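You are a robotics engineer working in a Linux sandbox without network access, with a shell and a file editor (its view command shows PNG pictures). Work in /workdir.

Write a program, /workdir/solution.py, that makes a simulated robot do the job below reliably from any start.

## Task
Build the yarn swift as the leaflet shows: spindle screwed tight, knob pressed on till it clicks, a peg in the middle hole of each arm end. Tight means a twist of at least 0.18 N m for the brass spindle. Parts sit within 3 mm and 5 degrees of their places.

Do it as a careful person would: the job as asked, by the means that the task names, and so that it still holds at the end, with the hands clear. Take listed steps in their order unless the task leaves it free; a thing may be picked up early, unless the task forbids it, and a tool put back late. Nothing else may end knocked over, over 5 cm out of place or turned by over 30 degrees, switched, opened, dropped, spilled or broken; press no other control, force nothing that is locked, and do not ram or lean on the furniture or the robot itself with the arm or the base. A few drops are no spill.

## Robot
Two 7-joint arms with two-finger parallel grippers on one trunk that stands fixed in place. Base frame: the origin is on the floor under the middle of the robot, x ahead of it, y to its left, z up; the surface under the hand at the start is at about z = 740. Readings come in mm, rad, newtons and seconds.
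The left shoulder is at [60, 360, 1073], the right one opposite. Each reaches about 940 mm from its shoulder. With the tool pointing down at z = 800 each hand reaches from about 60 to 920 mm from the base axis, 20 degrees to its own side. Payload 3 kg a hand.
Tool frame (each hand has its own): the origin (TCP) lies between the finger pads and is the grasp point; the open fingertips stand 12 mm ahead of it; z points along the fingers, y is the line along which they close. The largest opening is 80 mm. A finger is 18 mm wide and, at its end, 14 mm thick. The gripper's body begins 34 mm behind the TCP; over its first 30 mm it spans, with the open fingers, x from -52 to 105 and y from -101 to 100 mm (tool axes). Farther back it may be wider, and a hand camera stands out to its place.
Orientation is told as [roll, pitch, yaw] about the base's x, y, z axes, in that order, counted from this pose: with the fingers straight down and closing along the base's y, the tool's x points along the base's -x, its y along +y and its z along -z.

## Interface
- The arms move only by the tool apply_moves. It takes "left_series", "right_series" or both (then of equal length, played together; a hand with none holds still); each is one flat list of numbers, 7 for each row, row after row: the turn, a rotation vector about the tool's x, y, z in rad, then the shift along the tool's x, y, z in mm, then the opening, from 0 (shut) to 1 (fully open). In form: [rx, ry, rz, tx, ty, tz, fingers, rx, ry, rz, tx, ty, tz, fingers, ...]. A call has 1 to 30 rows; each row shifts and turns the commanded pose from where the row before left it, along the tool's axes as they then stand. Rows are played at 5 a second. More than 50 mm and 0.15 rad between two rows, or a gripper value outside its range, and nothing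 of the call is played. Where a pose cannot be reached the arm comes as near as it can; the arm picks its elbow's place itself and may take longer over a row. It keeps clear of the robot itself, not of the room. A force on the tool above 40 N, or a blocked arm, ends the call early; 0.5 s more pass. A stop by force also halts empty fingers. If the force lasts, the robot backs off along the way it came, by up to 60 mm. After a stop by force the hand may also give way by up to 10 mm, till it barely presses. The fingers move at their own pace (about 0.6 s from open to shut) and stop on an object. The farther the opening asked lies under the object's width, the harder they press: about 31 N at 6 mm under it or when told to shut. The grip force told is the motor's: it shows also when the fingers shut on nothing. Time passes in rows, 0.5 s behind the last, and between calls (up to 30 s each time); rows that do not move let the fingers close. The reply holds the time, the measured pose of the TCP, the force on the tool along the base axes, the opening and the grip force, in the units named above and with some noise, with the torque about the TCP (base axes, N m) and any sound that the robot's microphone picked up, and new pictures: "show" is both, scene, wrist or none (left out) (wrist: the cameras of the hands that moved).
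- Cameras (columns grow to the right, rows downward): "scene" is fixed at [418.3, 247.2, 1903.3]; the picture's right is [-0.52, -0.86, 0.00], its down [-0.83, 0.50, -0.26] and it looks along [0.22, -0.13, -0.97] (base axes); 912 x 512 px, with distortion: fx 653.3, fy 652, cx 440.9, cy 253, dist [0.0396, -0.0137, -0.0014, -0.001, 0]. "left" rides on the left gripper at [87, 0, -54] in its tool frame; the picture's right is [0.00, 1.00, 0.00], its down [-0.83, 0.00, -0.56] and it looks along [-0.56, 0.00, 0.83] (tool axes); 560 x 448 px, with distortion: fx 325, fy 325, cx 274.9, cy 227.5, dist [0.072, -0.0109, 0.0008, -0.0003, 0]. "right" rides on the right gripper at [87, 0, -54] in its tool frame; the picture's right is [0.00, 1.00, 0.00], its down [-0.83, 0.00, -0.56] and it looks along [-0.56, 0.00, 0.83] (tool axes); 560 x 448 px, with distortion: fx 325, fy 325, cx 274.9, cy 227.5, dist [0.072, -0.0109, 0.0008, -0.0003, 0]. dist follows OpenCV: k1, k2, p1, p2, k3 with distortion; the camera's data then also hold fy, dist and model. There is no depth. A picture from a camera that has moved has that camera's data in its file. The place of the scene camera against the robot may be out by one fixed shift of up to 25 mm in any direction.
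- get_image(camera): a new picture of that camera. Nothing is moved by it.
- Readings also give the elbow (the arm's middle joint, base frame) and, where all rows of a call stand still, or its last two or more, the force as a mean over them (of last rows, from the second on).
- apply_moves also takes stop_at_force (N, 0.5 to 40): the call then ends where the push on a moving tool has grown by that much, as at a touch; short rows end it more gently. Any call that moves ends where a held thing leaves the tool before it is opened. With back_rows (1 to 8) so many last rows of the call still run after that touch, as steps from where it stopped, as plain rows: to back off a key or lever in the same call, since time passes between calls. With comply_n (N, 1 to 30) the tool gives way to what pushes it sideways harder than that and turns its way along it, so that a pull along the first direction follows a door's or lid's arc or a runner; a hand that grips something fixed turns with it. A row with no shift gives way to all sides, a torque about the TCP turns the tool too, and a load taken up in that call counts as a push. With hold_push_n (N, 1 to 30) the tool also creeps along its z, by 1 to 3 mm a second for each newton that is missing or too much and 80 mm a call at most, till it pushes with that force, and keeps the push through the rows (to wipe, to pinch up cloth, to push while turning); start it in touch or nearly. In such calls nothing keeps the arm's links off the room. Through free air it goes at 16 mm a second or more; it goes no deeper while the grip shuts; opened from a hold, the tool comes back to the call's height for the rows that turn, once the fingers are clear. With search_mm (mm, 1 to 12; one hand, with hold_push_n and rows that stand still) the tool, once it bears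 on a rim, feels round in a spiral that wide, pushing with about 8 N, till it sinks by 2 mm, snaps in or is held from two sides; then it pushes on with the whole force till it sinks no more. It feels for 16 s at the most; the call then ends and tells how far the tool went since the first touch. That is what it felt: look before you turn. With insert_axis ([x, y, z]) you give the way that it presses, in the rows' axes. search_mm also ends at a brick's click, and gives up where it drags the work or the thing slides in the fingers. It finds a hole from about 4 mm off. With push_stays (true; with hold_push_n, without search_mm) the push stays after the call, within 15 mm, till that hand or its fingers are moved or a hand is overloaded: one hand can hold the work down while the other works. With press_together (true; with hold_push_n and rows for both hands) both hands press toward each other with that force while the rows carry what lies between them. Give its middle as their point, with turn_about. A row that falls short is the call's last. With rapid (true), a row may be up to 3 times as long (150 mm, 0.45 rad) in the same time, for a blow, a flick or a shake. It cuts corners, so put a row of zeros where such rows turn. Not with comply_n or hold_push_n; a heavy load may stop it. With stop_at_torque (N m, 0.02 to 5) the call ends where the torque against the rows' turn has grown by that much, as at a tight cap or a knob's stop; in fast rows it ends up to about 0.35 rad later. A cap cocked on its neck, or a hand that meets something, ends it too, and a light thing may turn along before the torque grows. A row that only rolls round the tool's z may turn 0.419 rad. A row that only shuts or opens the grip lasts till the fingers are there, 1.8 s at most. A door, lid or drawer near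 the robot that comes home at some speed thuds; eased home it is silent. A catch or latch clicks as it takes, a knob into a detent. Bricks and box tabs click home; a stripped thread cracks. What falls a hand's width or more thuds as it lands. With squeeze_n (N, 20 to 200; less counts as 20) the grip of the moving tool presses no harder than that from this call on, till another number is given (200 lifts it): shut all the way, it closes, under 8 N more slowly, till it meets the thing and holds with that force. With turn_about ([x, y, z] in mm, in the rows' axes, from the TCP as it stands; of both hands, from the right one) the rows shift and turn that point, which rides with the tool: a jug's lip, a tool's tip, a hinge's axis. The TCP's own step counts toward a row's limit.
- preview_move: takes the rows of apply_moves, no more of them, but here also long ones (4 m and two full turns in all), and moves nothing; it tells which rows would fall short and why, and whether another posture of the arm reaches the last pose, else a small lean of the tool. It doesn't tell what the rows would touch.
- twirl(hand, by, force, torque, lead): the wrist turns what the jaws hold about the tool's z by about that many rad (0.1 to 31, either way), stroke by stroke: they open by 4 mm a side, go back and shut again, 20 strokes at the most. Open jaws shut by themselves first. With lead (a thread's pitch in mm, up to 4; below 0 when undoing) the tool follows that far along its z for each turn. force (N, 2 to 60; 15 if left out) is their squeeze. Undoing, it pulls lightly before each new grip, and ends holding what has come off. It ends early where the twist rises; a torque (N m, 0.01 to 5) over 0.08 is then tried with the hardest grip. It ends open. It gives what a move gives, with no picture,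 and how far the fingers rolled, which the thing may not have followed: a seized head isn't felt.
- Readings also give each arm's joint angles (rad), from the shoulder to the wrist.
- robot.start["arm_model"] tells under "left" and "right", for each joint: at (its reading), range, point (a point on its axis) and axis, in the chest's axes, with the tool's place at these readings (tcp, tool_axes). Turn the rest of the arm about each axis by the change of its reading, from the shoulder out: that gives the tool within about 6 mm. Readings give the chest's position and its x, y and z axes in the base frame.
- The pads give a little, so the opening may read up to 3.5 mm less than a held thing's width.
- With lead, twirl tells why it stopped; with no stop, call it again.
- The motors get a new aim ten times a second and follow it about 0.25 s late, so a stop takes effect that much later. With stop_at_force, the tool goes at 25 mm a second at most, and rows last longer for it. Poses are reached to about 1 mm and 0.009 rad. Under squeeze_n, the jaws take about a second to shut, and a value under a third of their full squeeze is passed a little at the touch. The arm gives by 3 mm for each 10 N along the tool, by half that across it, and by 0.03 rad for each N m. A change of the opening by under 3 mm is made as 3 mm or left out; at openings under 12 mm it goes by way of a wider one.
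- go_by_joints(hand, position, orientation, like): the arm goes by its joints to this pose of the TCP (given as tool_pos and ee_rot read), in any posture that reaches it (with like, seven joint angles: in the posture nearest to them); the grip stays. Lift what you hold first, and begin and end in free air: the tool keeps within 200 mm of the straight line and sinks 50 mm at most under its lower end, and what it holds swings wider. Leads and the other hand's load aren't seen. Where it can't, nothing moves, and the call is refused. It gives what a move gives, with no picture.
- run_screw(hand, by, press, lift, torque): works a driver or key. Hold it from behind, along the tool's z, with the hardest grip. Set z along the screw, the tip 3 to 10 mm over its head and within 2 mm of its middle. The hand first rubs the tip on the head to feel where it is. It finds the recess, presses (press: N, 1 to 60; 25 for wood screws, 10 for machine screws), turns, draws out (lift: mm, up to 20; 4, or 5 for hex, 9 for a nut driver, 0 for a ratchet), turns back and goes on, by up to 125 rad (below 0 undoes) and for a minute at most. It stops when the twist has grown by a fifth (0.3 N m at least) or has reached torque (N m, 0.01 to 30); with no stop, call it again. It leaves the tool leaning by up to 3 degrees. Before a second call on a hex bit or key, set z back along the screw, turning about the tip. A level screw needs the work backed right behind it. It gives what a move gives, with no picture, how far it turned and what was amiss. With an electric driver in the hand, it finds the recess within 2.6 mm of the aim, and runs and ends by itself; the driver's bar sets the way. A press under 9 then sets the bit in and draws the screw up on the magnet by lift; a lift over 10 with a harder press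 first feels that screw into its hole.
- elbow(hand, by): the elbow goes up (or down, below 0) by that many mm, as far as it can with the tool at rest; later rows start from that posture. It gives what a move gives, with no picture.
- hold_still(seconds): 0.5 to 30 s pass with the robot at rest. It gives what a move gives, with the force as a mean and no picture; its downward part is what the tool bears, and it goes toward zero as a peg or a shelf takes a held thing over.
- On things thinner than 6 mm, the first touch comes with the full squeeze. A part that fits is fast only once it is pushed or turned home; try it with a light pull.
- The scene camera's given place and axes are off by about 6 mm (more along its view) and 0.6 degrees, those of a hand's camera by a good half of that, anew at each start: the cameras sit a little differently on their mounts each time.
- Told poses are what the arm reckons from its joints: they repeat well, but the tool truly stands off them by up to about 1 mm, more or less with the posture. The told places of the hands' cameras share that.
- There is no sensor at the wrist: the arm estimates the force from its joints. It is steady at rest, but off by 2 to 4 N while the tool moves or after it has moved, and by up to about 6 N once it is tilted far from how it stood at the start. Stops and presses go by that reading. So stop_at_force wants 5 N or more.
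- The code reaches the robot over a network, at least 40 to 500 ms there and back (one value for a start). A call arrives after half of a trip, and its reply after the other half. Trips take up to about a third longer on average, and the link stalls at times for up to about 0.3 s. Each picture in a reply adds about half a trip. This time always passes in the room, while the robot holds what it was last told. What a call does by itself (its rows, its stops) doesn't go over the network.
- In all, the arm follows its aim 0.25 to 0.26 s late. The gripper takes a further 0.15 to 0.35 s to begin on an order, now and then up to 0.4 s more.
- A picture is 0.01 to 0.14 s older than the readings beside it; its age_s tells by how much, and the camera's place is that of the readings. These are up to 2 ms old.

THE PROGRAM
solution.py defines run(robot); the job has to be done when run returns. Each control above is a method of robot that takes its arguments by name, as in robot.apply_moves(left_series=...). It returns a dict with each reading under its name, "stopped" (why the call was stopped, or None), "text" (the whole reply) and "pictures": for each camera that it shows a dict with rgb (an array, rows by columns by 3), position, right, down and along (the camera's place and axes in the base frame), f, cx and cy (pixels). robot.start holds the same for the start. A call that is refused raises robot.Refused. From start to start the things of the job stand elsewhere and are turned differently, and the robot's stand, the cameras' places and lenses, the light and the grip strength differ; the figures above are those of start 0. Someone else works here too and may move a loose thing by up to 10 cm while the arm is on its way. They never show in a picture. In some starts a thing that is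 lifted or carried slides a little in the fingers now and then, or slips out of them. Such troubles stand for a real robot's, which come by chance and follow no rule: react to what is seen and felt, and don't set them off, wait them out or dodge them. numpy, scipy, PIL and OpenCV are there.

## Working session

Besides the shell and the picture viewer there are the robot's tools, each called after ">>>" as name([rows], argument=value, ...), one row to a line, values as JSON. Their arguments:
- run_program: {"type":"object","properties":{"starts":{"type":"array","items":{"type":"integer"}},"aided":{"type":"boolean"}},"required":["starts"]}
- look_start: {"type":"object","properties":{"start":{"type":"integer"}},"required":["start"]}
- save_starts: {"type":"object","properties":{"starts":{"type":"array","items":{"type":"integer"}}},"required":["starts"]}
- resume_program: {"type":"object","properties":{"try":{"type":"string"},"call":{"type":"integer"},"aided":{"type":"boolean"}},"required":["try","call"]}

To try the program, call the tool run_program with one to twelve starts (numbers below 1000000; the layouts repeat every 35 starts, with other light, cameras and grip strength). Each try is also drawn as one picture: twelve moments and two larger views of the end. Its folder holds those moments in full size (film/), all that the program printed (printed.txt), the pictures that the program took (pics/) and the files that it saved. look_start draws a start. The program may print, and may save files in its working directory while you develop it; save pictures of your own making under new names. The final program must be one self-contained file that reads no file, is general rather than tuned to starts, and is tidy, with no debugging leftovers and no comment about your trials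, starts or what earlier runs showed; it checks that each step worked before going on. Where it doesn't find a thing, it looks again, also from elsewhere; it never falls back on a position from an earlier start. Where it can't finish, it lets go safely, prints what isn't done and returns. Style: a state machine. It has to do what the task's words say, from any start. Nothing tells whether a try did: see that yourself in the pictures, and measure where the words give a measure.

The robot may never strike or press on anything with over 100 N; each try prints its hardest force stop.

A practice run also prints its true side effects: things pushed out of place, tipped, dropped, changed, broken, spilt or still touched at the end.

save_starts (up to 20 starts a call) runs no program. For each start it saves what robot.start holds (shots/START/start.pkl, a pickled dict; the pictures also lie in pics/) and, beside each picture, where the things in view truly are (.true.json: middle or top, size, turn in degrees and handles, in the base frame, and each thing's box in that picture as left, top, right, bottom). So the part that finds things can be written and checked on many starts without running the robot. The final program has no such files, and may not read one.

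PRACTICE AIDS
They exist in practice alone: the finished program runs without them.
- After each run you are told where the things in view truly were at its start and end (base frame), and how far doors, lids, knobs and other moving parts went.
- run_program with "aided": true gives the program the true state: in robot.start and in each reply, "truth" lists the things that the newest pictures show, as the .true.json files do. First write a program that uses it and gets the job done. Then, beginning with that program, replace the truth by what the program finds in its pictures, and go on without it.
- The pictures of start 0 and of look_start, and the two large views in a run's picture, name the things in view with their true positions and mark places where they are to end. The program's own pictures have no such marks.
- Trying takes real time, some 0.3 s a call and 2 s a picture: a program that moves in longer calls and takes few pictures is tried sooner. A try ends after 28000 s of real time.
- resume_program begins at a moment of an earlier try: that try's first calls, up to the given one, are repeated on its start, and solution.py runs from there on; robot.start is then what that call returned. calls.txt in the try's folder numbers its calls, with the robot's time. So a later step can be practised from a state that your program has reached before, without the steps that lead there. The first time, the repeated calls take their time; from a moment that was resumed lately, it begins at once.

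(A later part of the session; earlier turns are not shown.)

```bash
cd /workdir && cat src/70_job.py src/40_arm.py
```

```text
# ---------------------------------------------------------------- the job

class State(Enum):
    SURVEY = auto()
    CHOOSE = auto()
    PICK = auto()
    DRAG = auto()
    PASS = auto()
    PLACE = auto()
    SCREW = auto()
    PRESS = auto()
    INSPECT = auto()
    RECOVER = auto()
    SEARCH = auto()
    FINISH = auto()
    DONE = auto()


# How far above its seat a part is still clear of what takes it.
ENTRY = {UPPER_FOOT: 20, SPINDLE: 10, LOWER_ARM: 31, UPPER_ARM: 31, KNOB: 10, PEG: 16}
FREE_TURN, MOST_TURN = 22.0, 45.0  # the spindle surely runs free up to the first, and is home before the second
MOST_STROKES = 40
LEAD = 1.25 / (2 * PI)
HOLD_DOWN = 16.0  # keeps the feet from turning along with the spindle
TIGHT_TWIST = 0.24
PATIENCE = 45  # states that one step may go through


def rise(twists, count):
    """By how much the last twists lie, on average, above that of the free-running spindle."""
    return sum(twists[-count:]) / count - np.clip(np.median([0, *twists[:-4]]), -0.05, 0.1)


class Job(Worker):
    """The leaflet's steps as a state machine; each state's method returns the next state."""

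    def __init__(self, robot):
        super().__init__(robot)
        self.mishaps = Trouble, robot.Refused, ValueError  # the last: a fit that had nothing to go by
        self.site = self.part = None
        self.twisted = self.tight = self.clicked = self.inspected = False
        self.effort, self.misses, self.free_turn = Counter(), 0, 0.0

    def run(self):
        state = State.SURVEY
        while state is not State.DONE:
            step = len(self.scene.swift())
            self.effort[step] += 1
            if self.effort[step] > PATIENCE:
                state = State.FINISH
            try:
                state = getattr(self, "on_" + state.name.lower())()
            except self.mishaps as trouble:
                print(f"{state.name.lower()}: {trouble}")
                self.effort[step] += PATIENCE // 2 * isinstance(trouble, Lost)
                state = State.RECOVER

    def holder(self):
        return next((arm for arm in self.arms if arm.load), None)

    def on_survey(self):
        scene, spindle = self.scene, self.scene.spindle
        views = [arm.first_view for arm in self.arms] + self.scan()
        for arm in self.arms:
            arm.camera.learn_tint(views)
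        scene.survey(views)
        if any(thing.at is None for thing in (scene.block, *scene.bars)):
            for spot in scene.table.spots():
                views += self.study(spot, 130, 1, views)
            scene.survey(views)
        if scene.block.at is None:
            raise Lost("the peg block is not to be seen")
        point = carry(scene.block.at, (130, 0, 15)) if spindle.at is None else carry(spindle.at, (0, 0, 16))
        scene.find(spindle, views + self.study(point, 45, 2), as_laid_out=True)
        return State.CHOOSE

    def on_choose(self):
        scene, swift = self.scene, self.scene.swift()
        self.part = scene.lower_foot
        if self.part.at is None:
            return State.SEARCH
        if len(swift) == 1:
            self.site = choose_site(self.arms, self.part, scene.known(self.part), scene.table, self.site)
            if apart(self.site, self.part.at)[0] > 1:
                return State.PICK
        if scene.spindle in swift and not self.tight:
            return State.SCREW
        if scene.knob in swift and not self.clicked:
            return State.PRESS
        self.part = next((part for part in scene.parts if part not in swift), None)
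        return State.INSPECT if not self.part else State.SEARCH if self.part.at is None else State.PICK

    def plan_carry(self, held=None):
        """The part's next carry, and whether that ends in its seat; None where there is no way."""
        scene, part = self.scene, self.part
        if part is not scene.lower_foot and not scene.seats(part):
            return None
        goal = self.site if part is scene.lower_foot else scene.seats(part)[0][0]
        site = scene.lower_foot.at if scene.upper_foot.on else self.site
        reserved = [Thing("site", LOWER_ARM, site @ about("z", angle)) for angle in (0, PI / 2)]
        reserved = Obstacles(scene.known(part) + reserved, scene.table)
        regrip = bool(held) and self.misses > (part is not scene.spindle)
        plan = plan_carry(self.arms, part, goal, self.obstacles(part), reserved, held, regrip)
        return plan and (*plan, plan[2] is goal and part is not scene.lower_foot)

    def on_pick(self):
        plan = self.plan_carry()
        if not plan:
            return State.DRAG
        if not self.pick(self.part, plan[0]):
            return State.CHOOSE
        self.misses = 0
        if self.part is self.scene.spindle:
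            self.free_turn, self.twisted, self.tight = FREE_TURN, False, False
        return State.PLACE

    def on_drag(self):
        """Slides a part that no grasp serves a little way over the table."""
        scene, part = self.scene, self.part
        if part.on:
            raise Trouble(f"no hand can bring the {part.name} to its place")
        arm, tool, step = plan_drag(self.arms, part, self.obstacles(part))
        self.travel(arm, raised(tool))
        planned = part.at
        if (not scene.track(part, [self.look(arm)]) and part.doubt()) or apart(planned, part.at)[0] > 4:
            raise Trouble(f"the {part.name} is not where it was")
        arm.set_opening(0)
        arm.feel(shift(z=-4) @ tool, 6)
        arm.push_along(step, 7)
        arm.ease_off()
        arm.withdraw(0)
        scene.put(part, shift(*step) @ part.at)
        return State.SEARCH

    def on_pass(self):
        """Gives an overturned bar a quarter turn by passing it to the other hand."""
        part, giver = self.part, self.holder()
        taker = next(arm for arm in self.arms if arm is not giver)
        tool, hold = plan_meeting(giver, taker, self.scene.known(), self.scene.table)
        spin = inverse(tool @ giver.in_hand) @ hold.at
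        self.travel(giver, tool)
        self.look(giver)
        tool = part.at @ spin @ hold.grasp.tool
        taker.follow(self.route(taker, raised(tool, 110)))
        taker.move(raised(tool))
        taker.reach_for(part, tool, hold.grasp.width + 2 * hold.gap)
        taker.grip(part, hold.grasp.width)
        giver.load, part.at = None, part.at @ spin
        taker.take(part, hold)
        giver.withdraw(8)
        self.park(giver)
        self.look(taker)
        return State.PLACE

    def on_place(self):
        scene, part, arm = self.scene, self.part, self.holder()
        if arm.hold.grasp.quarters:
            return State.PASS
        plan = self.plan_carry(arm.hold)
        if not plan:
            self.put_aside(arm)
            arm.withdraw(5)
            part.lose()
            raise Trouble(f"the {part.name} cannot be brought to its place as it is held")
        _, hold, end, seated = plan
        spun, taker = hold.at, None
        if seated:
            spin = inverse(end) @ spun
            self.misses += 1
            self.insert(arm, spin)
            seat, taker = scene.seats(part)[0]
            spun = seat @ spin
        else:
            self.travel(arm, shift(z=30) @ spun @ inverse(arm.in_hand))
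            self.look(arm)
            if self.lower(arm, spun @ inverse(arm.in_hand), np.inf) > 14:
                raise Trouble(f"the {part.name} met something on the table")
        arm.withdraw(hold.gap)
        part.at, part.on = spun, taker
        view = self.look(arm)
        if not scene.track(part, [view]) or (taker in scene.bars and scene.check(taker, [view]) is False):
            part.lose()
            raise Trouble(f"the {part.name} is not seen where it was put")
        return State.CHOOSE

    def insert(self, arm, spin):
        """Lowers the held part into its seat; the knob is pressed on as well."""
        part = arm.load
        tool = self.line_up(arm, spin, ENTRY[part.shape] + 4)
        play = {KNOB: 6, PEG: 8}.get(part.shape, 4)
        clicks = arm.clicks
        if self.lower(arm, tool, play, 1.5 if part.shape is PEG else 4) > play:
            arm.feel(shift(z=ENTRY[part.shape]) @ arm.tool, 15)
            raise Trouble(f"the {part.name} did not go in")
        if part.shape is KNOB:
            arm.press(26, 10)
            arm.ease_off()
            self.clicked = arm.clicks > clicks

    def on_screw(self):
        """Turns the spindle by its upper flange, in long strokes at first."""
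        scene, spindle, foot = self.scene, self.scene.spindle, self.scene.upper_foot
        self.part = spindle

        def flange():
            return np.r_[foot.at[:2, 3], np.clip(spindle.at[2, 3] - scene.table.z, 20, 25.5) + scene.table.z + 33]

        arm, start, swing = self.widest_swing(flange(), 32, self.obstacles(spindle))
        start = shift(*-flange()) @ start
        self.travel(arm, raised(shift(*flange()) @ start))
        views = [self.look(arm)]
        if not scene.track(foot, views) and foot.doubt():
            raise Trouble("the feet are not where they were")
        upright = spindle.at
        scene.find(spindle, views)
        if spindle.on is not foot:
            spindle.at, spindle.on = upright, foot
            if spindle.doubt():
                spindle.lose()
                raise Trouble("the spindle does not stand upright in the feet")
        arm.reach_for(spindle, shift(*flange()) @ start, 44)
        twists, turned = [], 0.0
        for _ in range(MOST_STROKES):
            arm.grip(spindle, 31.4)
            angle = min(swing, self.free_turn)
            if angle > 0.4:
                arm.roll(angle, 0.4, LEAD)
            else:
                angle = self.tighten(arm, min(swing, 2.4), twists)
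            turned, self.free_turn = turned + angle, self.free_turn - angle
            spindle.at = shift(*flange() - (33 + LEAD * angle) * UP)
            if rise(twists, 4) > TIGHT_TWIST or turned > MOST_TURN:
                break
            arm.set_opening(44)
            arm.roll(-angle, 0.4)
            arm.move(shift(*flange()) @ start)
        arm.withdraw(6)
        if rise(twists, 4) <= TIGHT_TWIST:
            spindle.lose()
            raise Trouble("the spindle does not draw tight")
        spindle.at, yaw = foot.at @ shift(z=20), yaw_of(foot.at)
        seen = scene.track(foot, [self.look(arm)], turns=-0.15 * np.arange(1, 7))
        # Only a tight spindle drags the held-down feet round; without that sign the twist has to be felt twice.
        self.tight, self.twisted = self.twisted or not seen or wrap(yaw - yaw_of(foot.at)) > 0.07, True
        if not seen:
            raise Trouble("the feet have moved")
        return State.CHOOSE

    def tighten(self, arm, swing, twists):
        """Turns in small steps, holding the work down, until the twist stays high; returns the angle."""
        angle = 0.0
        while angle < swing - 0.29 and rise(twists, 4) <= TIGHT_TWIST and arm.width > 29:
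            step = 0.1 if max(rise(twists, 1), rise(twists[:-1], 1)) > 0.16 else 0.3
            arm.roll(step, 0.1, hold_push_n=HOLD_DOWN)
            angle += step
            twists.append(arm.moment[2])
        arm.ease_off()
        return angle

    def on_press(self):
        """Presses the knob home with the shut fingertips."""
        scene, knob = self.scene, self.scene.knob
        self.part, obstacles = knob, self.obstacles(knob)
        tips = [tool_at(carry(knob.at, (0, 0, 28.5 + 12)), yaw) for yaw in np.arange(12) * PI / 6]
        ways = [(Posture(arm, tool).strain()[0], arm, tool) for arm in self.arms for tool in tips
                if Posture(arm, [tool, raised(tool)]).possible().all() and obstacles.room(arm, tool, 0)[0]]
        if not ways:
            raise Trouble("no hand can press the knob")
        _, arm, tool = min(ways, key=lambda way: way[0])
        tool = inverse(knob.at) @ tool
        self.travel(arm, raised(knob.at @ tool))
        if not scene.track(scene.upper_arm, [self.look(arm)]) and scene.upper_arm.doubt():
            raise Trouble("the swift is not where it was")
        tool, clicks = knob.at @ tool, arm.clicks
        arm.set_opening(0)
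        arm.feel(shift(z=-3) @ tool, 8)
        arm.press(30, 10)
        self.clicked = arm.clicks > clicks or arm.tool[2, 3] < tool[2, 3] + 1
        arm.ease_off()
        arm.withdraw(0)
        if not self.clicked:
            raise Trouble("the knob does not click")
        return State.CHOOSE

    def on_inspect(self):
        """Looks at the finished swift from several sides."""
        scene = self.scene
        self.part = scene.lower_foot
        missing = scene.refresh(self.study(carry(scene.lower_foot.at, (0, 0, 70)), 150, 3))
        if missing:
            raise Trouble(f"the {missing[0].name} is not in its place")
        self.inspected = len(scene.swift()) == len(scene.parts)
        return State.FINISH if self.inspected else State.CHOOSE

    def on_recover(self):
        """Frees the hands from what they were at; a blocked one feels its way to its own side."""
        for arm in self.arms:
            blocked, arm.blocked = arm.blocked, False
            arm.ease_off()
            if not arm.load and arm.opening < FULL_OPENING:
                arm.withdraw(5)
            elif arm.load or blocked:
                arm.feel(shift(z=30) @ arm.tool, 20)
            if blocked:
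                goal = self.scene.table.parking(arm.side)
                arm.feel(shift(*100 * unit(goal[:3, 3] - arm.tool[:3, 3])) @ arm.tool, 12)
                self.park(arm)
        return State.SEARCH if self.part else State.SURVEY

    def on_search(self):
        """Looks again around the thing last worked on, then farther and farther from it."""
        scene, holder = self.scene, self.holder()
        wanted = scene.lower_foot if holder else self.part
        views, rounds = [self.look(arm) for arm in self.arms if not self.parked(arm)], Counter()
        while wanted:
            start = wanted.last_seen if wanted.at is None else wanted.at[:3, 3]
            spots = [start, start, *sorted(scene.table.spots(), key=lambda spot: np.linalg.norm(spot - start))]
            if rounds[wanted] == len(spots):
                raise Lost(f"the {wanted.name} is not to be seen")
            views += self.study(np.r_[spots[rounds[wanted]][:2], scene.table.z + 20], 130, 2, views)
            rounds[wanted] += 1
            wanted = next((thing for thing in scene.refresh(views) if rounds[thing] < 2 or thing in (scene.lower_foot, self.part)), None)
        return State.PLACE if holder else State.CHOOSE

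    def on_finish(self):
        """Lets go safely, clears the hands and tells what is not done."""
        scene = self.scene
        for arm in self.arms:
            with contextlib.suppress(*self.mishaps):
                if arm.load:
                    self.put_aside(arm)
            with contextlib.suppress(*self.mishaps):
                if arm.opening < FULL_OPENING:
                    arm.withdraw(5)
                self.park(arm)
        undone = [f"{part.name} not fitted" for part in scene.parts if part not in scene.swift()]
        undone += ["spindle not tight"] * (not self.tight) + ["knob not clicked"] * (not self.clicked)
        undone += ["last check not passed"] * (not self.inspected)
        print("Not done: " + "; ".join(undone) if undone else "The yarn swift is built.")
        return State.DONE

    def put_aside(self, arm):
        """Lays the held part on a bare spot of the table, or failing that lowers it where it is."""
        part, obstacles = arm.load, self.obstacles()
        lying = (hold.at for stage in stages([arm], part.shape, obstacles)
                 for hold in holds([(arm, arm.hold.grasp)], part.shape, stage, obstacles).values())
        as_held = (shift(*(spot - part.at[:3, 3]) * (1, 1, 0)) @ part.at for spot in open_spots([arm], obstacles, 160, 1))
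        with contextlib.suppress(Trouble):
            self.travel(arm, shift(z=30) @ next(itertools.chain(lying, as_held), part.at) @ inverse(arm.in_hand))
        arm.feel(shift(z=self.scene.table.z - lowest(arm.hand_at(arm.tool))) @ arm.tool, 8)


def run(robot):
    Job(robot).run()


# ---------------------------------------------------------------- one arm

FULL_OPENING = 80.0
GIVE = 0.35  # mm that the arm yields for each newton


class Arm:
    """One arm: its latest readings, its camera, the part that it holds, and its plain moves."""

    def __init__(self, robot, name):
        self.robot, self.name, self.camera = robot, name, Camera()
        model = robot.start["arm_model"][name]
        self.shoulder = np.add(model["point"][0], robot.start["chest position"])
        self.side = np.sign(self.shoulder[1])
        self.roll_range = np.sort(np.sign(np.dot(model["axis"][6], model["tool_axes"][2])) * np.array(model["range"][6]))
        self.load = self.in_hand = self.hold = None
        self.opening, self.clicks, self.blocked = FULL_OPENING, 0, False
        self.read(robot.start)
        self.first_view = self.view_in(robot.start)
        self.eye = inverse(self.tool) @ self.first_view.told

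    def read(self, reply):
        turn = Rotation.from_euler("xyz", reply[self.name + "_ee_rot"]).as_rotvec()
        self.tool = pose(reply[self.name + "_tool_pos"], turn) @ DOWN
        self.width = reply[self.name + "_gripper_width"]
        self.force = np.array(reply[self.name + "_contact_force"])
        self.moment = np.array(reply[self.name + "_moment"])
        self.joints = np.array(reply[self.name + "_joint angles"])
        self.clicks += bool(re.search("heard:.*(snap|click)", reply["text"]))
        if self.load:
            self.load.at = self.tool @ self.in_hand
        return reply["stopped"]

    def view_in(self, reply):
        return View(reply["pictures"][self.name], self.camera, fingers_at(self.tool, self.width))

    def picture(self):
        return self.view_in(self.robot.get_image(camera=self.name))

    def view_from(self, tool):
        return self.first_view.imagined(tool @ self.eye, self.hand_at(tool)[1:])

    def hand_at(self, tool):
        """The hand and its load, with the tool at a pose."""
        hand = gripper_at(tool, max(self.width, self.opening))
        return hand + [Thing("load", self.load.shape, tool @ self.in_hand)] if self.load else hand

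    def sweep(self, start, end, stride=40.0):
        """Poses from start to end; the roll goes the way round that the last joint allows."""
        rolls = Posture(self, [start, end]).roll
        swing = unit(np.cross(start[:3, 2], end[:3, 2])) * math.acos(np.clip(start[:3, 2] @ end[:3, 2], -1, 1))
        line = end[:3, 3] - start[:3, 3]
        for count in itertools.count(int(np.linalg.norm(line) / stride) + 1):
            shares = np.arange(1, count + 1) / count
            tools = np.array([shift(*start[:3, 3] + share * line) @ pose(turn=share * swing) @ shift(*-start[:3, 3]) @ start
                              for share in shares])
            lacking = np.interp(shares, (0, 1), rolls) - Posture(self, tools).roll
            tools = [tool @ about("z", angle) for tool, angle in zip(tools, lacking)]
            if count > 90 or max(apart(a, b)[1] for a, b in zip([start, *tools], tools)) < 0.13:
                return tools

    def play(self, tools, **options):
        """Takes the tool through the poses; returns why it was stopped, if it was."""
        steps = [inverse(a) @ b for a, b in zip([self.tool, *tools], tools)]
        rows = [[*turn_of(step), *step[:3, 3], self.opening / FULL_OPENING] for step in steps]
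        for first in range(0, len(rows), 30):
            options[self.name + "_series"] = np.ravel(rows[first:first + 30]).tolist()
            stopped = self.read(self.robot.apply_moves(**options))
            if self.load and self.width < self.hold.grasp.width - 6:
                part, self.load = self.load, None
                part.lose()
                raise Trouble(f"the {part.name} slipped out of the fingers")
            if stopped:
                return stopped
        return None

    def follow(self, tools):
        """A move through free air that has to arrive."""
        stopped = self.play([*tools, tools[-1]])
        self.blocked = bool(stopped) or apart(self.tool, tools[-1])[0] > 6
        if self.blocked:
            raise Trouble(f"the {self.name} hand did not get through: {stopped or 'out of reach'}")

    def move(self, goal):
        self.follow(self.sweep(self.tool, goal))

    def untwist(self):
        """Trades the upper arm's twist for a turn of the shoulder; the tool stays where it is."""
        self.read(self.robot.elbow(hand=self.name, by=200))
        like = self.joints * (1, 0, 0, 1, 1, 1, 1) + np.eye(7)[0] * self.joints[2]
        angles = Rotation.from_matrix((self.tool @ inverse(DOWN))[:3, :3]).as_euler("xyz")
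        self.read(self.robot.go_by_joints(hand=self.name, position=self.tool[:3, 3].tolist(),
                                          orientation=angles.tolist(), like=like.tolist()))

    def settle(self, goal, tip):
        """Small moves until the point of the tool that belongs at tip is there."""
        point = carry(inverse(goal), tip)
        for _ in range(3):
            miss, askew = tip - carry(self.tool, point), apart(self.tool, goal)[1] > 0.01
            if np.linalg.norm(miss[:2]) < 0.3 and not askew:
                break
            self.move(goal if askew else shift(*miss) @ self.tool)

    def feel(self, goal, force, stride=5.0):
        """A slow move that ends at a touch; returns whether it did."""
        return bool(self.play(self.sweep(self.tool, goal, stride), stop_at_force=force))

    def press(self, force, rows, **options):
        """Presses straight down, however the tool leans."""
        self.play([self.tool] * rows, hold_push_n=force, insert_axis=(-self.tool[2, :3]).tolist(), **options)

    def push_along(self, step, force):
        """Shifts the tool while it presses straight down."""
        self.play(self.sweep(self.tool, shift(*step) @ self.tool, 6), hold_push_n=force, insert_axis=(-self.tool[2, :3]).tolist())

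    def ease_off(self):
        """Takes back what the arm has given under its push."""
        if self.force[2] > 6:
            self.play([shift(z=GIVE * self.force[2]) @ self.tool])

    def roll(self, angle, stride, lead=0.0, **options):
        """Turns about the tool's z and advances by lead for each rad."""
        angles = np.linspace(0, angle, math.ceil(abs(angle) / stride - 1e-6) + 1)[1:]
        if self.play([self.tool @ pose((0, 0, lead * a), (0, 0, a)) for a in angles], **options):
            raise Trouble(f"the {self.name} hand was stopped in its turn")

    def reach_for(self, part, tool, opening):
        """Brings the fingers from hovering down around a part."""
        self.opening = min(opening, FULL_OPENING)
        self.follow([raised(tool)] * 3)
        if self.feel(tool, 10):
            raise Trouble(f"the fingers met something on their way to the {part.name}")

    def grip(self, part, width):
        self.set_opening(0)
        if not width - 5 < self.width < width + 3.5:
            raise Trouble(f"the fingers missed the {part.name}")

    def set_opening(self, opening, **options):
        self.opening = min(opening, FULL_OPENING)
        self.play([self.tool], **options)

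    def take(self, part, hold):
        self.load, self.in_hand, self.hold = part, inverse(self.tool) @ part.at, hold
        part.on, part.held, part.doubted = None, True, None

    def withdraw(self, gap):
        """Lets go and takes the hand up."""
        start = self.tool
        if self.load:
            self.load.held, self.load = False, None
        self.set_opening(self.width + 2 * gap)
        self.feel(raised(start, 30), 15)
        self.opening = FULL_OPENING
        self.play([*self.sweep(self.tool, raised(start)), raised(start)])
```

```bash
cd /workdir && cat src/00_head.py src/15_parts.py src/35_plan.py; cat mk; cat dev/harness.py dev/rec.py
```

```text
"""Builds the yarn swift: two crossed feet, brass spindle, two crossed arms, knob, four pegs.

The hand cameras calibrate themselves on the parts and find each part by fitting its shape to
the edges in the pictures.  A state machine takes the leaflet's steps in order, checks each one
and repeats what failed.  Units are mm, rad and N; a pose is a 4 x 4 matrix in the base frame.
"""
import contextlib
import copy
import itertools
import math
import re
from collections import Counter, namedtuple
from enum import Enum, auto
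from functools import cached_property

import cv2
import numpy as np
from numpy.linalg import inv as inverse
from scipy.optimize import linprog
from scipy.spatial import ConvexHull, cKDTree
from scipy.spatial.transform import Rotation

PI = math.pi
UP = np.array([0.0, 0.0, 1.0])
HANDS = ("left", "right")


class Trouble(Exception):
    """A step did not work."""


class Lost(Trouble):
    """A thing was looked for everywhere and not seen."""


# ---------------------------------------------------------------- poses

def pose(point=(0, 0, 0), turn=(0, 0, 0)):
    out = np.eye(4)
    out[:3, :3] = cv2.Rodrigues(np.array(turn, float))[0]
    out[:3, 3] = point
    return out


def shift(x=0.0, y=0.0, z=0.0):
    out = np.eye(4)
    out[:3, 3] = x, y, z
    return out


def about(axis, angle):
    return pose(turn=np.eye(3)["xyz".index(axis)] * angle)


def flat(x, y, z, yaw=0.0):
    return pose((x, y, z), (0, 0, yaw))


def carry(frame, points):
    return np.asarray(points, float) @ frame[:3, :3].T + frame[:3, 3]


def turn_of(frame):
    return Rotation.from_matrix(frame[:3, :3]).as_rotvec()


def yaw_of(frame):
    return math.atan2(frame[1, 0], frame[0, 0])


def tilt_of(frame):
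    return math.acos(np.clip(frame[2, 2], -1, 1))


def wrap(angle, period=2 * PI):
    return (angle + period / 2) % period - period / 2


def unit(vectors):
    vectors = np.asarray(vectors, float)
    return vectors / np.maximum(np.linalg.norm(vectors, axis=-1, keepdims=True), 1e-9)


def apart(a, b):
    """Distance and angle between two poses."""
    step = inverse(a) @ b
    return np.linalg.norm(step[:3, 3]), np.linalg.norm(turn_of(step))


DOWN = about("y", PI)


def tool_at(point, yaw=0.0, pitch=0.0):
    """Fingers down, camera looking toward yaw; a positive pitch swings the fingertips back."""
    return flat(*point, yaw) @ about("y", pitch) @ DOWN


def way_up(tools):
    """The steepest direction that runs along the pads."""
    return unit(UP - tools[..., 2:3, 1] * tools[..., :3, 1])


def raised(tools, height=70.0):
    """Tool poses drawn back upward along their pads; by default to where the hand hovers."""
    out = np.array(tools)
    out[..., :3, 3] += height * way_up(out)
    return out


# ---------------------------------------------------------------- the parts

# A way to lie on the table: pose, size of the part that a top view shows, yaws worth a try.
Rest = namedtuple("Rest", "at length width height yaws")


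class Grasp:
    """The tool's pose on a part; only a firm grasp may fit the part.

    A grasp of an overturned bar comes from so many quarter turns round the bar's length.
    """

    def __init__(self, tool, width, cost, firm, quarters=0):
        self.tool, self.width, self.cost, self.firm, self.quarters = tool, width, cost, firm, quarters


def spins(count):
    return np.array([about("z", 2 * PI * i / count) for i in range(count)])


class Bar(Shape):
    """A bar with a half-lap notch; its origin is the middle of its underside as it is fitted."""

    def __init__(self, length, width, height, notch_up, stuff, holes):
        end, lap, half = length / 2, width / 2 + 0.6, height / 2
        sides = (-width / 2, width / 2)
        super().__init__(stuff, [box((-end, -lap), sides, (0, height), stuff), box((lap, end), sides, (0, height), stuff),
                                 box((-lap, lap), sides, (0, half) if notch_up else (half, height), stuff)])
        outline = [(-end, 0), (end, 0), (end, height), (lap, height), (lap, half), (-lap, half),
                   (-lap, height), (-end, height)]
        self.add_prism(outline if notch_up else [(-x, height - z) for x, z in outline], width, stuff)
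        for x, radius in holes:
            self.add_mark((x, 0, half if notch_up and x == 0 else height), radius, 1, BORE, stuff)
        self.spins = spins(2)
        self.play = (0.4, 0.4, 0, 0, 0, 0.03)
        for quarters in (0, 1, 2, -1):
            across, up = (height, width) if quarters % 2 else (width, height)
            lying = shift(z=up / 2) @ about("x", quarters * PI / 2) @ shift(z=-half)
            self.rests.append(Rest(lying, length, across, up, 1))
            offsets = [*np.arange(lap + 13, end - 10, 18)] + [0] * (quarters == 0)
            for offset, lean in itertools.product(offsets, np.radians((0, 12, -12, 24, -24, 36, -36))):
                tips = 12 * math.cos(lean) + 9.5 * abs(math.sin(lean))
                for x in {offset, -offset}:
                    tool = inverse(lying) @ tool_at((x, 0, tips + 2.5), 0, lean)
                    cost = abs(offset - lap - 13) / 10 + (x < 0) * 0.5 + 7 * abs(lean)
                    self.grasps.append(Grasp(tool, across, cost, offset < lap + 35 and not quarters, quarters))
        self.far_grasps = self.grasps


class Turned(Shape):
    """A body of revolution about z."""

    def __init__(self, stuff, *sections):
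        super().__init__(stuff)
        for profile, own_stuff in sections:
            self.add_turned(profile, own_stuff)
        self.spins = spins(24)
        self.play = (0.4, 0.4, 0.3, 0.01, 0.01, 0)

    def add_grasps(self, z, width, cost, firm, leans, back=0.0):
        """Grasps across the axis at height z; each lean is from the axis, in degrees, with its cost."""
        for lean, extra in leans.items():
            for angle in {lean, -lean}:
                tool = tool_at((0, 0, z), 0, math.radians(angle)) @ shift(z=-back)
                self.grasps.append(Grasp(tool, width, cost + extra, firm))

    def add_far_grasps(self, z, width, leans, back):
        """Grasps with the very fingertips, at finely spaced leans."""
        self.far_grasps += [Grasp(tool_at((0, 0, z), 0, math.radians(angle)) @ shift(z=-back), width, 5, False)
                            for lean in leans for angle in {lean, -lean}]


LYING = about("y", PI / 2)
END_FOR_END = shift(z=32) @ about("x", PI)

LOWER_FOOT = Bar(220, 40, 20, True, WALNUT, [])
LOWER_FOOT.add_mark((0, 0, 10), 8.1, 1, BRASS, WALNUT)
LOWER_FOOT.add_mark((0, 0, 10), 4, 1, BORE, BRASS)
UPPER_FOOT = Bar(220, 40, 20, False, WALNUT, [(0, 4.7)])
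ARM_HOLES = [(0, 4.4)] + [(side * x, 5.3) for side in (1, -1) for x in (85, 110, 135)]
LOWER_ARM = Bar(310, 32, 18, True, BEECH, ARM_HOLES)
UPPER_ARM = Bar(310, 32, 18, False, BEECH, ARM_HOLES)

SPINDLE = Turned(BRASS, ([(3.8, -15.5), (3.8, 0)], STEEL),
                 ([(15.7, 0), (15.7, 4), (14, 4), (14, 28), (15.7, 28), (15.7, 32)], BRASS),
                 ([(3.9, 32), (3.9, 61.7), (3.0, 62.5)], STEEL))
SPINDLE.add_mark((0, 0, 62.5), 3.0, 1, STEEL, STEEL)
SPINDLE.play = (0.3, 0.3, 0.3, 0, 0, 0)
SPINDLE.rests = [Rest(shift(-16, 0, 15.7) @ LYING, 32, 31, 31, 8)]
SPINDLE.add_grasps(48, 7.8, 0, True, {0: 0, 15: 1, 30: 1, 45: 1, 60: 1, 75: 1}, back=3)
SPINDLE.add_grasps(52, 7.8, 3, False, {45: 1, 60: 1, 90: 0, 105: 1, 120: 2}, back=6)
SPINDLE.add_grasps(16, 28, 0, False, {90: 0})
SPINDLE.add_grasps(16, 31.4, 2, False, {45: 2, 60: 1, 75: 0, 105: 0, 120: 1, 135: 2}, back=4)
SPINDLE.grasps += [Grasp(shift(z=16) @ about("x", side * PI / 2) @ shift(z=-back), 32, cost, False)
                   for side in (1, -1) for back, cost in ((18, 2), (21.5, 6))]
SPINDLE.far_grasps = SPINDLE.grasps[-4:]
SPINDLE.add_far_grasps(16, 31.4, range(50, 131, 5), back=6)
SPINDLE.add_far_grasps(55, 7.8, range(50, 91, 5), back=7)
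SPINDLE.add_far_grasps(-12, 7.6, range(90, 131, 5), back=7)

KNOB = Turned(RED, ([(11.2, 0), (11.2, 9.4), (12.5, 9.4), (14.1, 20.8), (8.9, 28.5)], RED))
KNOB.rests = [Rest(np.eye(4), 26, 26, 28, 1), Rest(shift(-14, 0, 11.1) @ about("y", 1.43), 28, 26, 26, 8),
              Rest(shift(-12, 0, 23.3) @ about("y", 2.165), 28, 26, 30, 8), Rest(shift(z=28.5) @ about("y", PI), 26, 26, 28, 1)]
KNOB.add_grasps(17, 28, 0, True, {0: 0})
KNOB.add_grasps(18, 28, 0, True, {15: 2, 30: 5, 45: 8, 60: 9, 75: 10}, back=3)
KNOB.add_grasps(19, 28, 3, False, {45: 3, 90: 2, 105: 2, 120: 2, 135: 3, 150: 1, 165: 1}, back=7)
KNOB.add_far_grasps(19.5, 28, range(5, 180, 5), back=7)

PEG = Turned(RED, ([(4.85, -16), (4.85, 0), (9, 0), (9, 19), (7, 30), (7, 64), (10, 78.5), (5.8, 84.3)], RED))
PEG.rests = [Rest(shift(-40, 0, 9) @ about("y", 1.557), 88, 17, 18, 2)]
PEG.add_grasps(57, 14, 0, True, {0: 0, 15: 2, 30: 4, 45: 6})
PEG.add_grasps(47, 14, 5, True, {60: 1, 75: 0, 90: 1}, back=8)

BLOCK = Shape(BEECH, [box((-100, 100), (-60, 60), (0, 24), BEECH)])
BLOCK.add_prism([(-100, 0), (100, 0), (100, 24), (-100, 24)], 120, BEECH)
BLOCK.add_mark((75, 35, 24), 5.75, 1, BORE, BEECH)
BLOCK.rests = [Rest(np.eye(4), 200, 120, 24, 2)]
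SPINDLE_SLOT = shift(75, 35, 24)
PEG_SLOTS = [shift(x, y, 24) for x, y in ((-75, 35), (-40, -35), (-5, 35), (30, -35))]

LEAFLET_SIDE = [(0, 0), (200, 0), (140, 300)]
LEAFLET = Shape(PAPER, [Solid([(x, y, z) for x, z in LEAFLET_SIDE for y in (-210, 210)], PAPER)])
LEAFLET.add_prism(LEAFLET_SIDE, 420, PAPER)
LEAFLET.edges = LEAFLET.edges[LEAFLET.edges[:, 0] < LEAFLET.edges[:, 2] * 140 / 300 + 1]
YARN_BALL = Turned(YARN, ([(40, 0), (53, 20), (53, 60), (40, 82)], YARN))

# ---------------------------------------------------------------- planning grasps

# One way for an arm to have a part in its fingers: the poses of tool and part, and the room beside each pad.
Hold = namedtuple("Hold", "cost arm grasp tool at gap")
STAGING_COST = 7.0


def holds(keys, shape, at, obstacles, askew=(0.0,)):
    """The best hold on a shape at a pose for each pair of arm and grasp that has one.

    Fingers that come askew by an angle turn the part into line as they shut.
    """
    found = {}
    skews = np.array([about("z", angle) for angle in askew])
    skew = np.repeat(np.abs(askew), len(shape.spins))
    for arm in dict.fromkeys(arm for arm, _ in keys):
        grasps = [grasp for owner, grasp in keys if owner is arm]
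        square = at @ shape.spins @ np.array([grasp.tool for grasp in grasps])[:, None]
        tools = np.tile(square, (1, len(askew), 1, 1))
        tools[..., :3, :3] = np.repeat(skews, len(shape.spins), 0)[:, :3, :3] @ tools[..., :3, :3]
        posture, cant = Posture(arm, tools), abs(tools[..., 2, 1])
        usable = (posture.possible() & Posture(arm, raised(tools)).possible()).reshape(cant.shape)
        usable &= (tools[..., 2, 2] < 0.05) & (cant < (0.75 if isinstance(shape, Bar) else 0.3))
        strain = (posture.strain() + 0.25 * abs(posture.roll)).reshape(cant.shape) + 1 + tools[..., 2, 2] + 10 * (cant + skew)
        for g, grasp in enumerate(grasps):
            best = None
            for i in sorted(np.flatnonzero(usable[g]), key=strain[g].__getitem__):
                cost = grasp.cost + strain[g, i]
                if best and best.cost <= cost:
                    break
                gap, crowding = obstacles.room(arm, tools[g, i], grasp.width + 35 * skew[i])
                if gap and (not best or cost + crowding < best.cost):
                    spun = at @ shape.spins[i % len(shape.spins)]
                    best = Hold(cost + crowding, arm, grasp, tools[g, i], spun, gap + 17.5 * skew[i])
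            if best:
                found[arm, grasp] = best
    return found


def best_pair(first, second):
    """The cheapest two holds, one from each place, with the same arm and grasp."""
    pairs = [(hold.cost + second[key].cost - hold.grasp.cost, hold, second[key])
             for key, hold in first.items() if key in second]
    return min(pairs, key=lambda pair: pair[0], default=(np.inf, None, None))


def open_spots(arms, obstacles, reach, count):
    """Bare spots on the table that the arms reach easily, the roomiest first and well spread."""
    spots = PLAN[::8, ::8].reshape(-1, 3) + obstacles.table.z * UP
    distances = np.array([np.linalg.norm((spots - arm.shoulder)[:, :2], axis=1) for arm in arms])
    keep = (distances.min(0) < 720) & (obstacles.table.inset_at(spots) > 60)
    spots, distances = spots[keep], distances[:, keep]
    room = np.minimum(cKDTree(obstacles.points[:, :2]).query(spots[:, :2])[0], obstacles.table.inset_at(spots))
    merit = np.minimum(room, reach + 60) - 0.15 * np.clip(distances - 680, 0, 200).sum(0)
    chosen = []
    for spot in spots[np.argsort(-merit)]:
        if len(chosen) < count and all(np.linalg.norm(spot - other) > 60 for other in chosen):
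            chosen.append(spot)
    return chosen


def stages(arms, shape, obstacles):
    """Poses on the table at which a part may be put down to be gripped anew."""
    for spot in open_spots(arms, obstacles, np.linalg.norm(shape.corners, axis=1).max(), 14):
        for rest in shape.rests[:1 if isinstance(shape, Bar) else 2]:
            turns = 1 if isinstance(shape, Turned) and tilt_of(rest.at) < 0.1 else 8
            for yaw in np.arange(turns) * (PI if isinstance(shape, Bar) else 2 * PI) / turns:
                part = Thing("staged", shape, flat(*spot, yaw) @ rest.at)
                on_table = obstacles.table.inset_at(carry(part.at, shape.corners)).min() > 20
                if on_table and obstacles.clearance([part], floating=[part]) > 10:
                    yield part.at


def plan_carry(arms, thing, goal, obstacles, reserved, held=None, regrip=False):
    """The first carry on a part's way to its goal: hold at the start, hold at the end, end pose.

    For a regrip, or where no grasp serves at both places, the part goes by way of stages on the
    table, which keep clear of what is reserved as well.  A part in a hand starts from that hold.
    The carry of an overturned bar has no end, for the bar has to change hands first.
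    """
    shape = thing.shape
    keys = list(itertools.product(arms, shape.grasps))
    at_start = {(held.arm, held.grasp): held} if held else holds(keys, shape, thing.at, obstacles)
    if not at_start:
        at_start = holds(list(itertools.product(arms, shape.far_grasps)), shape, thing.at, obstacles, np.arange(-4, 5) / 10)
    at_goal = holds([key for key in keys if key[1].firm], shape, goal, obstacles)
    if not at_start or not at_goal:
        return None
    if all(grasp.quarters for _, grasp in at_start):
        return min(at_start.values(), key=lambda hold: hold.cost), None, None
    cost, pick, place = best_pair(at_start, at_goal)
    best = cost + 100 * regrip, pick, place, goal
    floor = min(hold.cost for hold in at_start.values()) + min(hold.cost for hold in at_goal.values()) + STAGING_COST
    halfway = []
    for stage in stages(arms, shape, reserved):
        if best[0] < floor + 2 + len(halfway) / 15:
            break
        at_stage = holds([*at_start | at_goal], shape, stage, obstacles)
        cost, pick, place = best_pair(at_start, at_stage)
        halfway.append((cost, pick, place, stage))
        cost += best_pair(at_stage, at_goal)[0] + STAGING_COST
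        if cost < best[0]:
            best = cost, pick, place, stage
    if not np.isfinite(best[0]):
        changed = [way for way in halfway if abs(way[3][2, 2] - thing.at[2, 2]) > 0.5 and way[1]]
        best = min(changed or halfway, key=lambda way: way[0], default=best)
    return best[1:] if np.isfinite(best[0]) else None


def plan_meeting(giver, taker, others, table):
    """Where one hand can pass an overturned bar on by a face nearer its top: its pose, the other's hold."""
    shape, quarters = giver.load.shape, giver.hold.grasp.quarters
    keys = [(taker, grasp) for grasp in shape.grasps if abs(grasp.quarters) < abs(quarters)]
    obstacles, ways = Obstacles(others, table), []
    for x, height, swivel, yaw in itertools.product((560, 630, 700), (120, 170, 220), (0, 0.3, -0.3), (0, PI)):
        at = flat(x, 0, table.z + height, swivel) @ about("x", -giver.side * PI / 4) @ about("z", yaw) @ shape.rests[quarters].at
        tool = at @ inverse(giver.in_hand)
        posture, hand = Posture(giver, tool), giver.hand_at(tool)
        if posture.possible()[0] and obstacles.clearance(hand, 26) > 25 and obstacles.clear_of_arm(giver, tool):
            for hold in holds(keys, shape, at, Obstacles(others + hand[:3], table)).values():
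                ways.append((hold.cost + posture.strain()[0] + height / 50 + 5 * abs(swivel), tool, hold))
    if not ways:
        raise Trouble(f"the hands cannot meet to turn the {giver.load.name} over")
    return min(ways, key=lambda way: way[0])[1:]


def plan_drag(arms, part, obstacles):
    """How shut fingertips can slide a part nearer and into the open: arm, tool pose on top of it, shift."""
    pieces = [carry(part.at, solid.corners) for solid in part.shape.solids]
    tops = np.array([(*corners.mean(0)[:2], corners[:, 2].max()) for corners in pieces])
    ways = []
    for arm, top, lean in itertools.product(arms, tops[tops[:, 2] > tops[:, 2].max() - 1], np.arange(0, 1.1, 0.15)):
        tool = tool_at((0, 0, 0), math.atan2(*(top - arm.shoulder)[1::-1]), -lean)
        tool = shift(*top - carry(tool, (-9.5 * (lean > 0), 0, 12))) @ tool
        for step in 65 * circle(12):
            path = [shift(*share * step) @ tool for share in (0, 0.5, 1)]
            if Posture(arm, [raised(tool), *path]).possible().all() and all(obstacles.room(arm, there, 0)[0] for there in path):
                moved = [Thing("moved", part.shape, shift(*share * step) @ part.at) for share in (0.3, 0.6, 1)]
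                room = sum(obstacles.clearance([thing], 15, moved) for thing in moved)
                distance = np.linalg.norm((top + step - arm.shoulder)[:2])
                if obstacles.table.inset_at(moved[-1].at[:3, 3]) > 50:
                    ways.append((max(distance, 700) / 10 - room / 5 + 2 * lean, arm, tool, step))
    if not ways:
        raise Trouble(f"no hand gets at the {part.name}")
    return min(ways, key=lambda way: way[0])[1:]


def choose_site(arms, foot, others, table, former):
    """The pose of the lower foot at which the swift has the most room and both arms reach it."""
    points = np.vstack([carry(thing.at, thing.shape.skin) for thing in others])
    low = cKDTree(points[:, :2])
    tall = cKDTree(points[points[:, 2] > table.z + 45][:, :2])
    here = [(*foot.at[:2, 3], yaw_of(foot.at))]
    sites = np.array(here + list(itertools.product(range(440, 760, 15), range(-300, 300, 15), np.arange(12) * PI / 12)))
    middles = sites[:, :2]
    spokes = sites[:, 2, None] + np.arange(4) * PI / 2
    spokes = np.stack([np.cos(spokes), np.sin(spokes)], -1)
    feet = middles[:, None, None] + spokes[:, :, None] * np.array([0, 30, 60, 85, 100])[:, None]
    holes = middles[:, None] + 110 * spokes
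    room = low.query(feet, distance_upper_bound=120)[0].min((1, 2)) - 23
    reach = [np.linalg.norm(middles - arm.shoulder[:2], axis=1) for arm in arms]
    peg_reach = np.linalg.norm(holes - arms[-1].shoulder[:2], axis=2).max(1)
    cost = (np.clip(50 - room, 0, None) / 10 + (room < 8) * 100
            + np.interp(tall.query(middles)[0], (0, 165, 190, 290), (100, 20, 6.7, 0))
            + np.clip(80 - table.inset_at(holes).min(1), 0, None) / 10 + (table.inset_at(holes).min(1) < 12) * 100
            + sum(np.clip(distance - 710, 0, None) for distance in reach) / 15
            + np.clip(peg_reach - 750, 0, None) / 10)
    cost[0] -= 2 if former is None else 6
    x, y, yaw = sites[cost.argmin()]
    return flat(x, y, table.z, yaw)
#!/bin/bash
# usage: ./mk [dev files...]
cd /workdir; cat src/[0-9]*.py > solution.py
for f in "$@"; do cat dev/$f.py >> solution.py; done
python -m py_compile solution.py && rm -rf __pycache__


# ======== dev harness
import os, pickle, time
_LOG=open('log.txt','w')
def L(*a):
    s=' '.join(str(np.round(x,2)) if isinstance(x,(float,np.ndarray,np.floating)) else str(x) for x in a)
    _LOG.write(s+'\n'); _LOG.flush()
def P(*a):
    L(*a); print(*[np.round(x,2) if isinstance(x,(float,np.ndarray,np.floating)) else x for x in a])
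np.set_printoptions(suppress=True,linewidth=200)
class Cap(BaseException): pass
CAP=800
class Spy:
    def __init__(s,r): s.t0=time.time(); s.r=r; s.start=r.start; s.Refused=r.Refused; s.n=0; s.pics=0; s.f=open('replies.pkl','wb'); s.save(r.start)
    def save(s,rep):
        d=dict(rep); d['pictures']={k:{a:b for a,b in p.items() if a!='rgb'} for k,p in (rep.get('pictures') or {}).items()}; pickle.dump(d,s.f); s.f.flush()
    def __getattr__(s,k):
        f=getattr(s.r,k)
        def g(**kw):
            s.n+=1
            if s.n>CAP or time.time()-s.t0>1900: P('HARNESS CAP',s.n); raise Cap()
            try: rep=f(**kw)
            except s.Refused as e: s.save({'refused':str(e)}); L('#%d'%s.n,k,'REFUSED',str(e)[:200]); raise
            s.save(rep)
            h='left' if ('left_series' in kw or kw.get('hand')=='left' or kw.get('camera')=='left') else 'right'
            o={a:b for a,b in kw.items() if not a.endswith('series') and a not in('hand','camera')}
            if k=='get_image': s.pics+=1; L('#%d'%s.n,'pic',s.pics,h)
            else:
                ser=kw.get(h+'_series',[])
                L('#%d'%s.n,k if k!='apply_moves' else 'mv%d'%(len(ser)//7),h[0],o or '','t%.0f'%rep['clock'],np.array(rep[h+'_tool_pos']),'F',np.array(rep[h+'_contact_force']),'M',np.array(rep[h+'_moment']),'w',rep[h+'_gripper_width'],'q',np.array(rep[h+'_joint angles'])[:3],(rep['stopped'] or '').replace('the force on the tool changed by as much as was asked','FORCE')[:260],
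                  ' | '.join(l for l in rep['text'].split('\n') if l and not l.startswith(('stops so far','left_','right_','chest','clock','left joints','right joints','stopped'))))
            return rep
        return g
def six(T): return np.r_[T[:3,3],np.degrees(turn_of(T))]
def overlay(view,things,scene,name):
    im=cv2.resize(view.rgb.astype(np.uint8)[:,:,::-1],None,fx=2,fy=2,interpolation=cv2.INTER_CUBIC)
    for t in things:
        if t.at is None: continue
        e=Edges(view,t,scene,2)
        for p,ok,f in zip(view.pixels(carry(t.at,e.local)),e.agreeing(),e.found):
            cv2.circle(im,tuple(int(round(x)) for x in ((p+.5)*2-.5)*16),20,(0,255,0) if ok else (0,0,255) if f else (255,0,255),-1,cv2.LINE_AA,4)
    cv2.imwrite(name+'.jpg',im[::-1,::-1])
SPY=None
_track=Scene.track
def track(s,thing,views,*a,**k):
    b=thing.at.copy(); r=_track(s,thing,views,*a,**k)
    E=[Edges(v,thing,s.known(),2) for v in views]
    L('   track',thing.name,r,'%.2f/%d'%agreement(E,thing),'sup',support(E),'vague',vagueness(E,thing.at[:3,3]),'d',(thing.at[:3,3]-b[:3,3]),np.degrees(turn_of(inverse(b)@thing.at)))
    overlay(views[-1],s.known(),s.known(),'o%03d'%SPY.n); return r
Scene.track=track
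_tl=Scene.track_load
def tl(s,arm,view,*a,**k):
    b=arm.tool@arm.in_hand; r=_tl(s,arm,view,*a,**k); d=arm.load.at
    L('   load',arm.load.name,r,'d(tool)',arm.tool[:3,:3].T@(d[:3,3]-b[:3,3]),np.degrees(arm.tool[:3,:3].T@turn_of(d@inverse(b))))
    overlay(view,s.known()+[arm.load],s.known()+[arm.load],'l%03d'%SPY.n); return r
Scene.track_load=tl
_fo=Arm.follow
def fo(s,tools):
    _fo(s,tools); L('   err',s.tool[:3,3]-tools[-1][:3,3],np.degrees(turn_of(s.tool@inverse(tools[-1]))))
Arm.follow=fo
def desc(h):
    g=h.grasp.tool; return '%s(%.0f,%.0f|w%.0f l%.0f g%.0f c%.0f)'%(h.arm.name[0],g[0,3],g[2,3],h.grasp.width,np.degrees(math.acos(-h.tool[2,2]-1e-9)),h.gap,h.cost)
def dump(scene,name='scene'):
    pickle.dump(dict(things=[(t.name,t.at) for t in scene.known()],table=(scene.table.z,scene.table.inset,scene.table.left,scene.table.right)),open(name+'.pkl','wb'))

_run=run
def run(robot):
    global SPY
    SPY=Spy(robot)
    try: _run(SPY)
    except Cap: pass
    L('REAL',time.time()-SPY.t0)
def _hook(name):
    f=getattr(Job,name)
    def g(s):
        global JOB; JOB=s
        L('==',name,s.part.name if s.part else '')
        try: r=f(s)
        except Trouble as e: L('!!',e); raise
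        if name=='on_survey': dump(s.scene); L('table',s.scene.table.z)
        return r
    setattr(Job,name,g)
_pc=Job.plan_carry
def pc(s,held=None):
    p=_pc(s,held)
    if not p: L("   plan None"); return p
    L('   plan',s.part.name,desc(p[0]),'>' if p[3] else '~',desc(p[1]) if p[1] else None); return p
Job.plan_carry=pc
_lo=Worker.lower
def lo(s,arm,tool,*a):
    n=SPY.n; r=_lo(s,arm,tool,*a); L('   LOWER',arm.load.name,'in',SPY.n-n,six(inverse(tool@arm.in_hand)@arm.load.at)[:3].round(1)); return r
Worker.lower=lo
def hooks():
    for n in dir(Job):
        if n.startswith('on_'): _hook(n)

_fi=Scene.find
def fi(s,part,views,*a,**k):
    _fi(s,part,views,*a,**k)
    if part.at is None: L('   find',part.name,None)
    else:
        V=best_views(views,part,s.known(part),3); L('   find',part.name,six(part.at).round(),part.on and part.on.name,'%.2f/%d'%agreement([Edges(v,part,s.known(),2) for v in V],part))
        if not k and V: overlay(V[0],s.known(),s.known(),'f%03d'%SPY.n)
Scene.find=fi
_pcn=pin_contrast
def pin_contrast(*a):
    r=_pcn(*a); L('   pin',r); return r
_ti=Job.tighten
def ti(s,arm,swing,twists):
    n=len(twists); r=_ti(s,arm,swing,twists); L('   TWIST',s.free_turn-r,np.array(twists[n:]),s.tight); return r
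Job.tighten=ti
hooks()


# ======== records the vision calls
_CASES=open('cases.pkl','wb'); _SHAPES={v:k for k,v in dict(LOWER_FOOT=LOWER_FOOT,UPPER_FOOT=UPPER_FOOT,LOWER_ARM=LOWER_ARM,UPPER_ARM=UPPER_ARM,SPINDLE=SPINDLE,KNOB=KNOB,PEG=PEG,F1=FINGERS[1],F2=FINGERS[-1]).items()}
_COUNT=Counter(); _vi=Arm.view_in
def vi(s,reply):
    v=_vi(s,reply); v.tag=(s.name,_COUNT[s.name]); _COUNT[s.name]+=1; return v
Arm.view_in=vi
def _all(s): return [s.leaflet,s.yarn,s.block,*s.parts]
def _case(kind,s,thing,views,**more):
    T=_all(s)
    return dict(kind=kind,n=SPY.n,z=s.table.z,thing=T.index(thing),things=[(None if t.at is None else t.at.copy(),T.index(t.on) if t.on else None,t.held) for t in T],
      views=[dict(tag=v.tag,told=v.told,mount=v.camera.mount.copy(),tint=v.camera.table_tint,jitter=v.jitter.copy(),focal=v.focal,centre=v.centre,lens=v.lens,hand=[(_SHAPES[h.shape],h.at.copy()) for h in v.hand]) for v in views],**more)
def _rec(name):
    f=getattr(Scene,name)
    def g(s,thing,views,*a,**k):
        c=_case(name,s,thing.load if name=='track_load' else thing,[views] if name=='track_load' else views,a=a,k=k)
        if name=='track_load': c.update(tool=thing.tool.copy())
        c['r']=f(s,thing,views,*a,**k); c['after']=[None if t.at is None else t.at.copy() for t in _all(s)]
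        pickle.dump(c,_CASES); _CASES.flush(); return c['r']
    setattr(Scene,name,g)
for _n in ('track','find','track_load'): _rec(_n)
```

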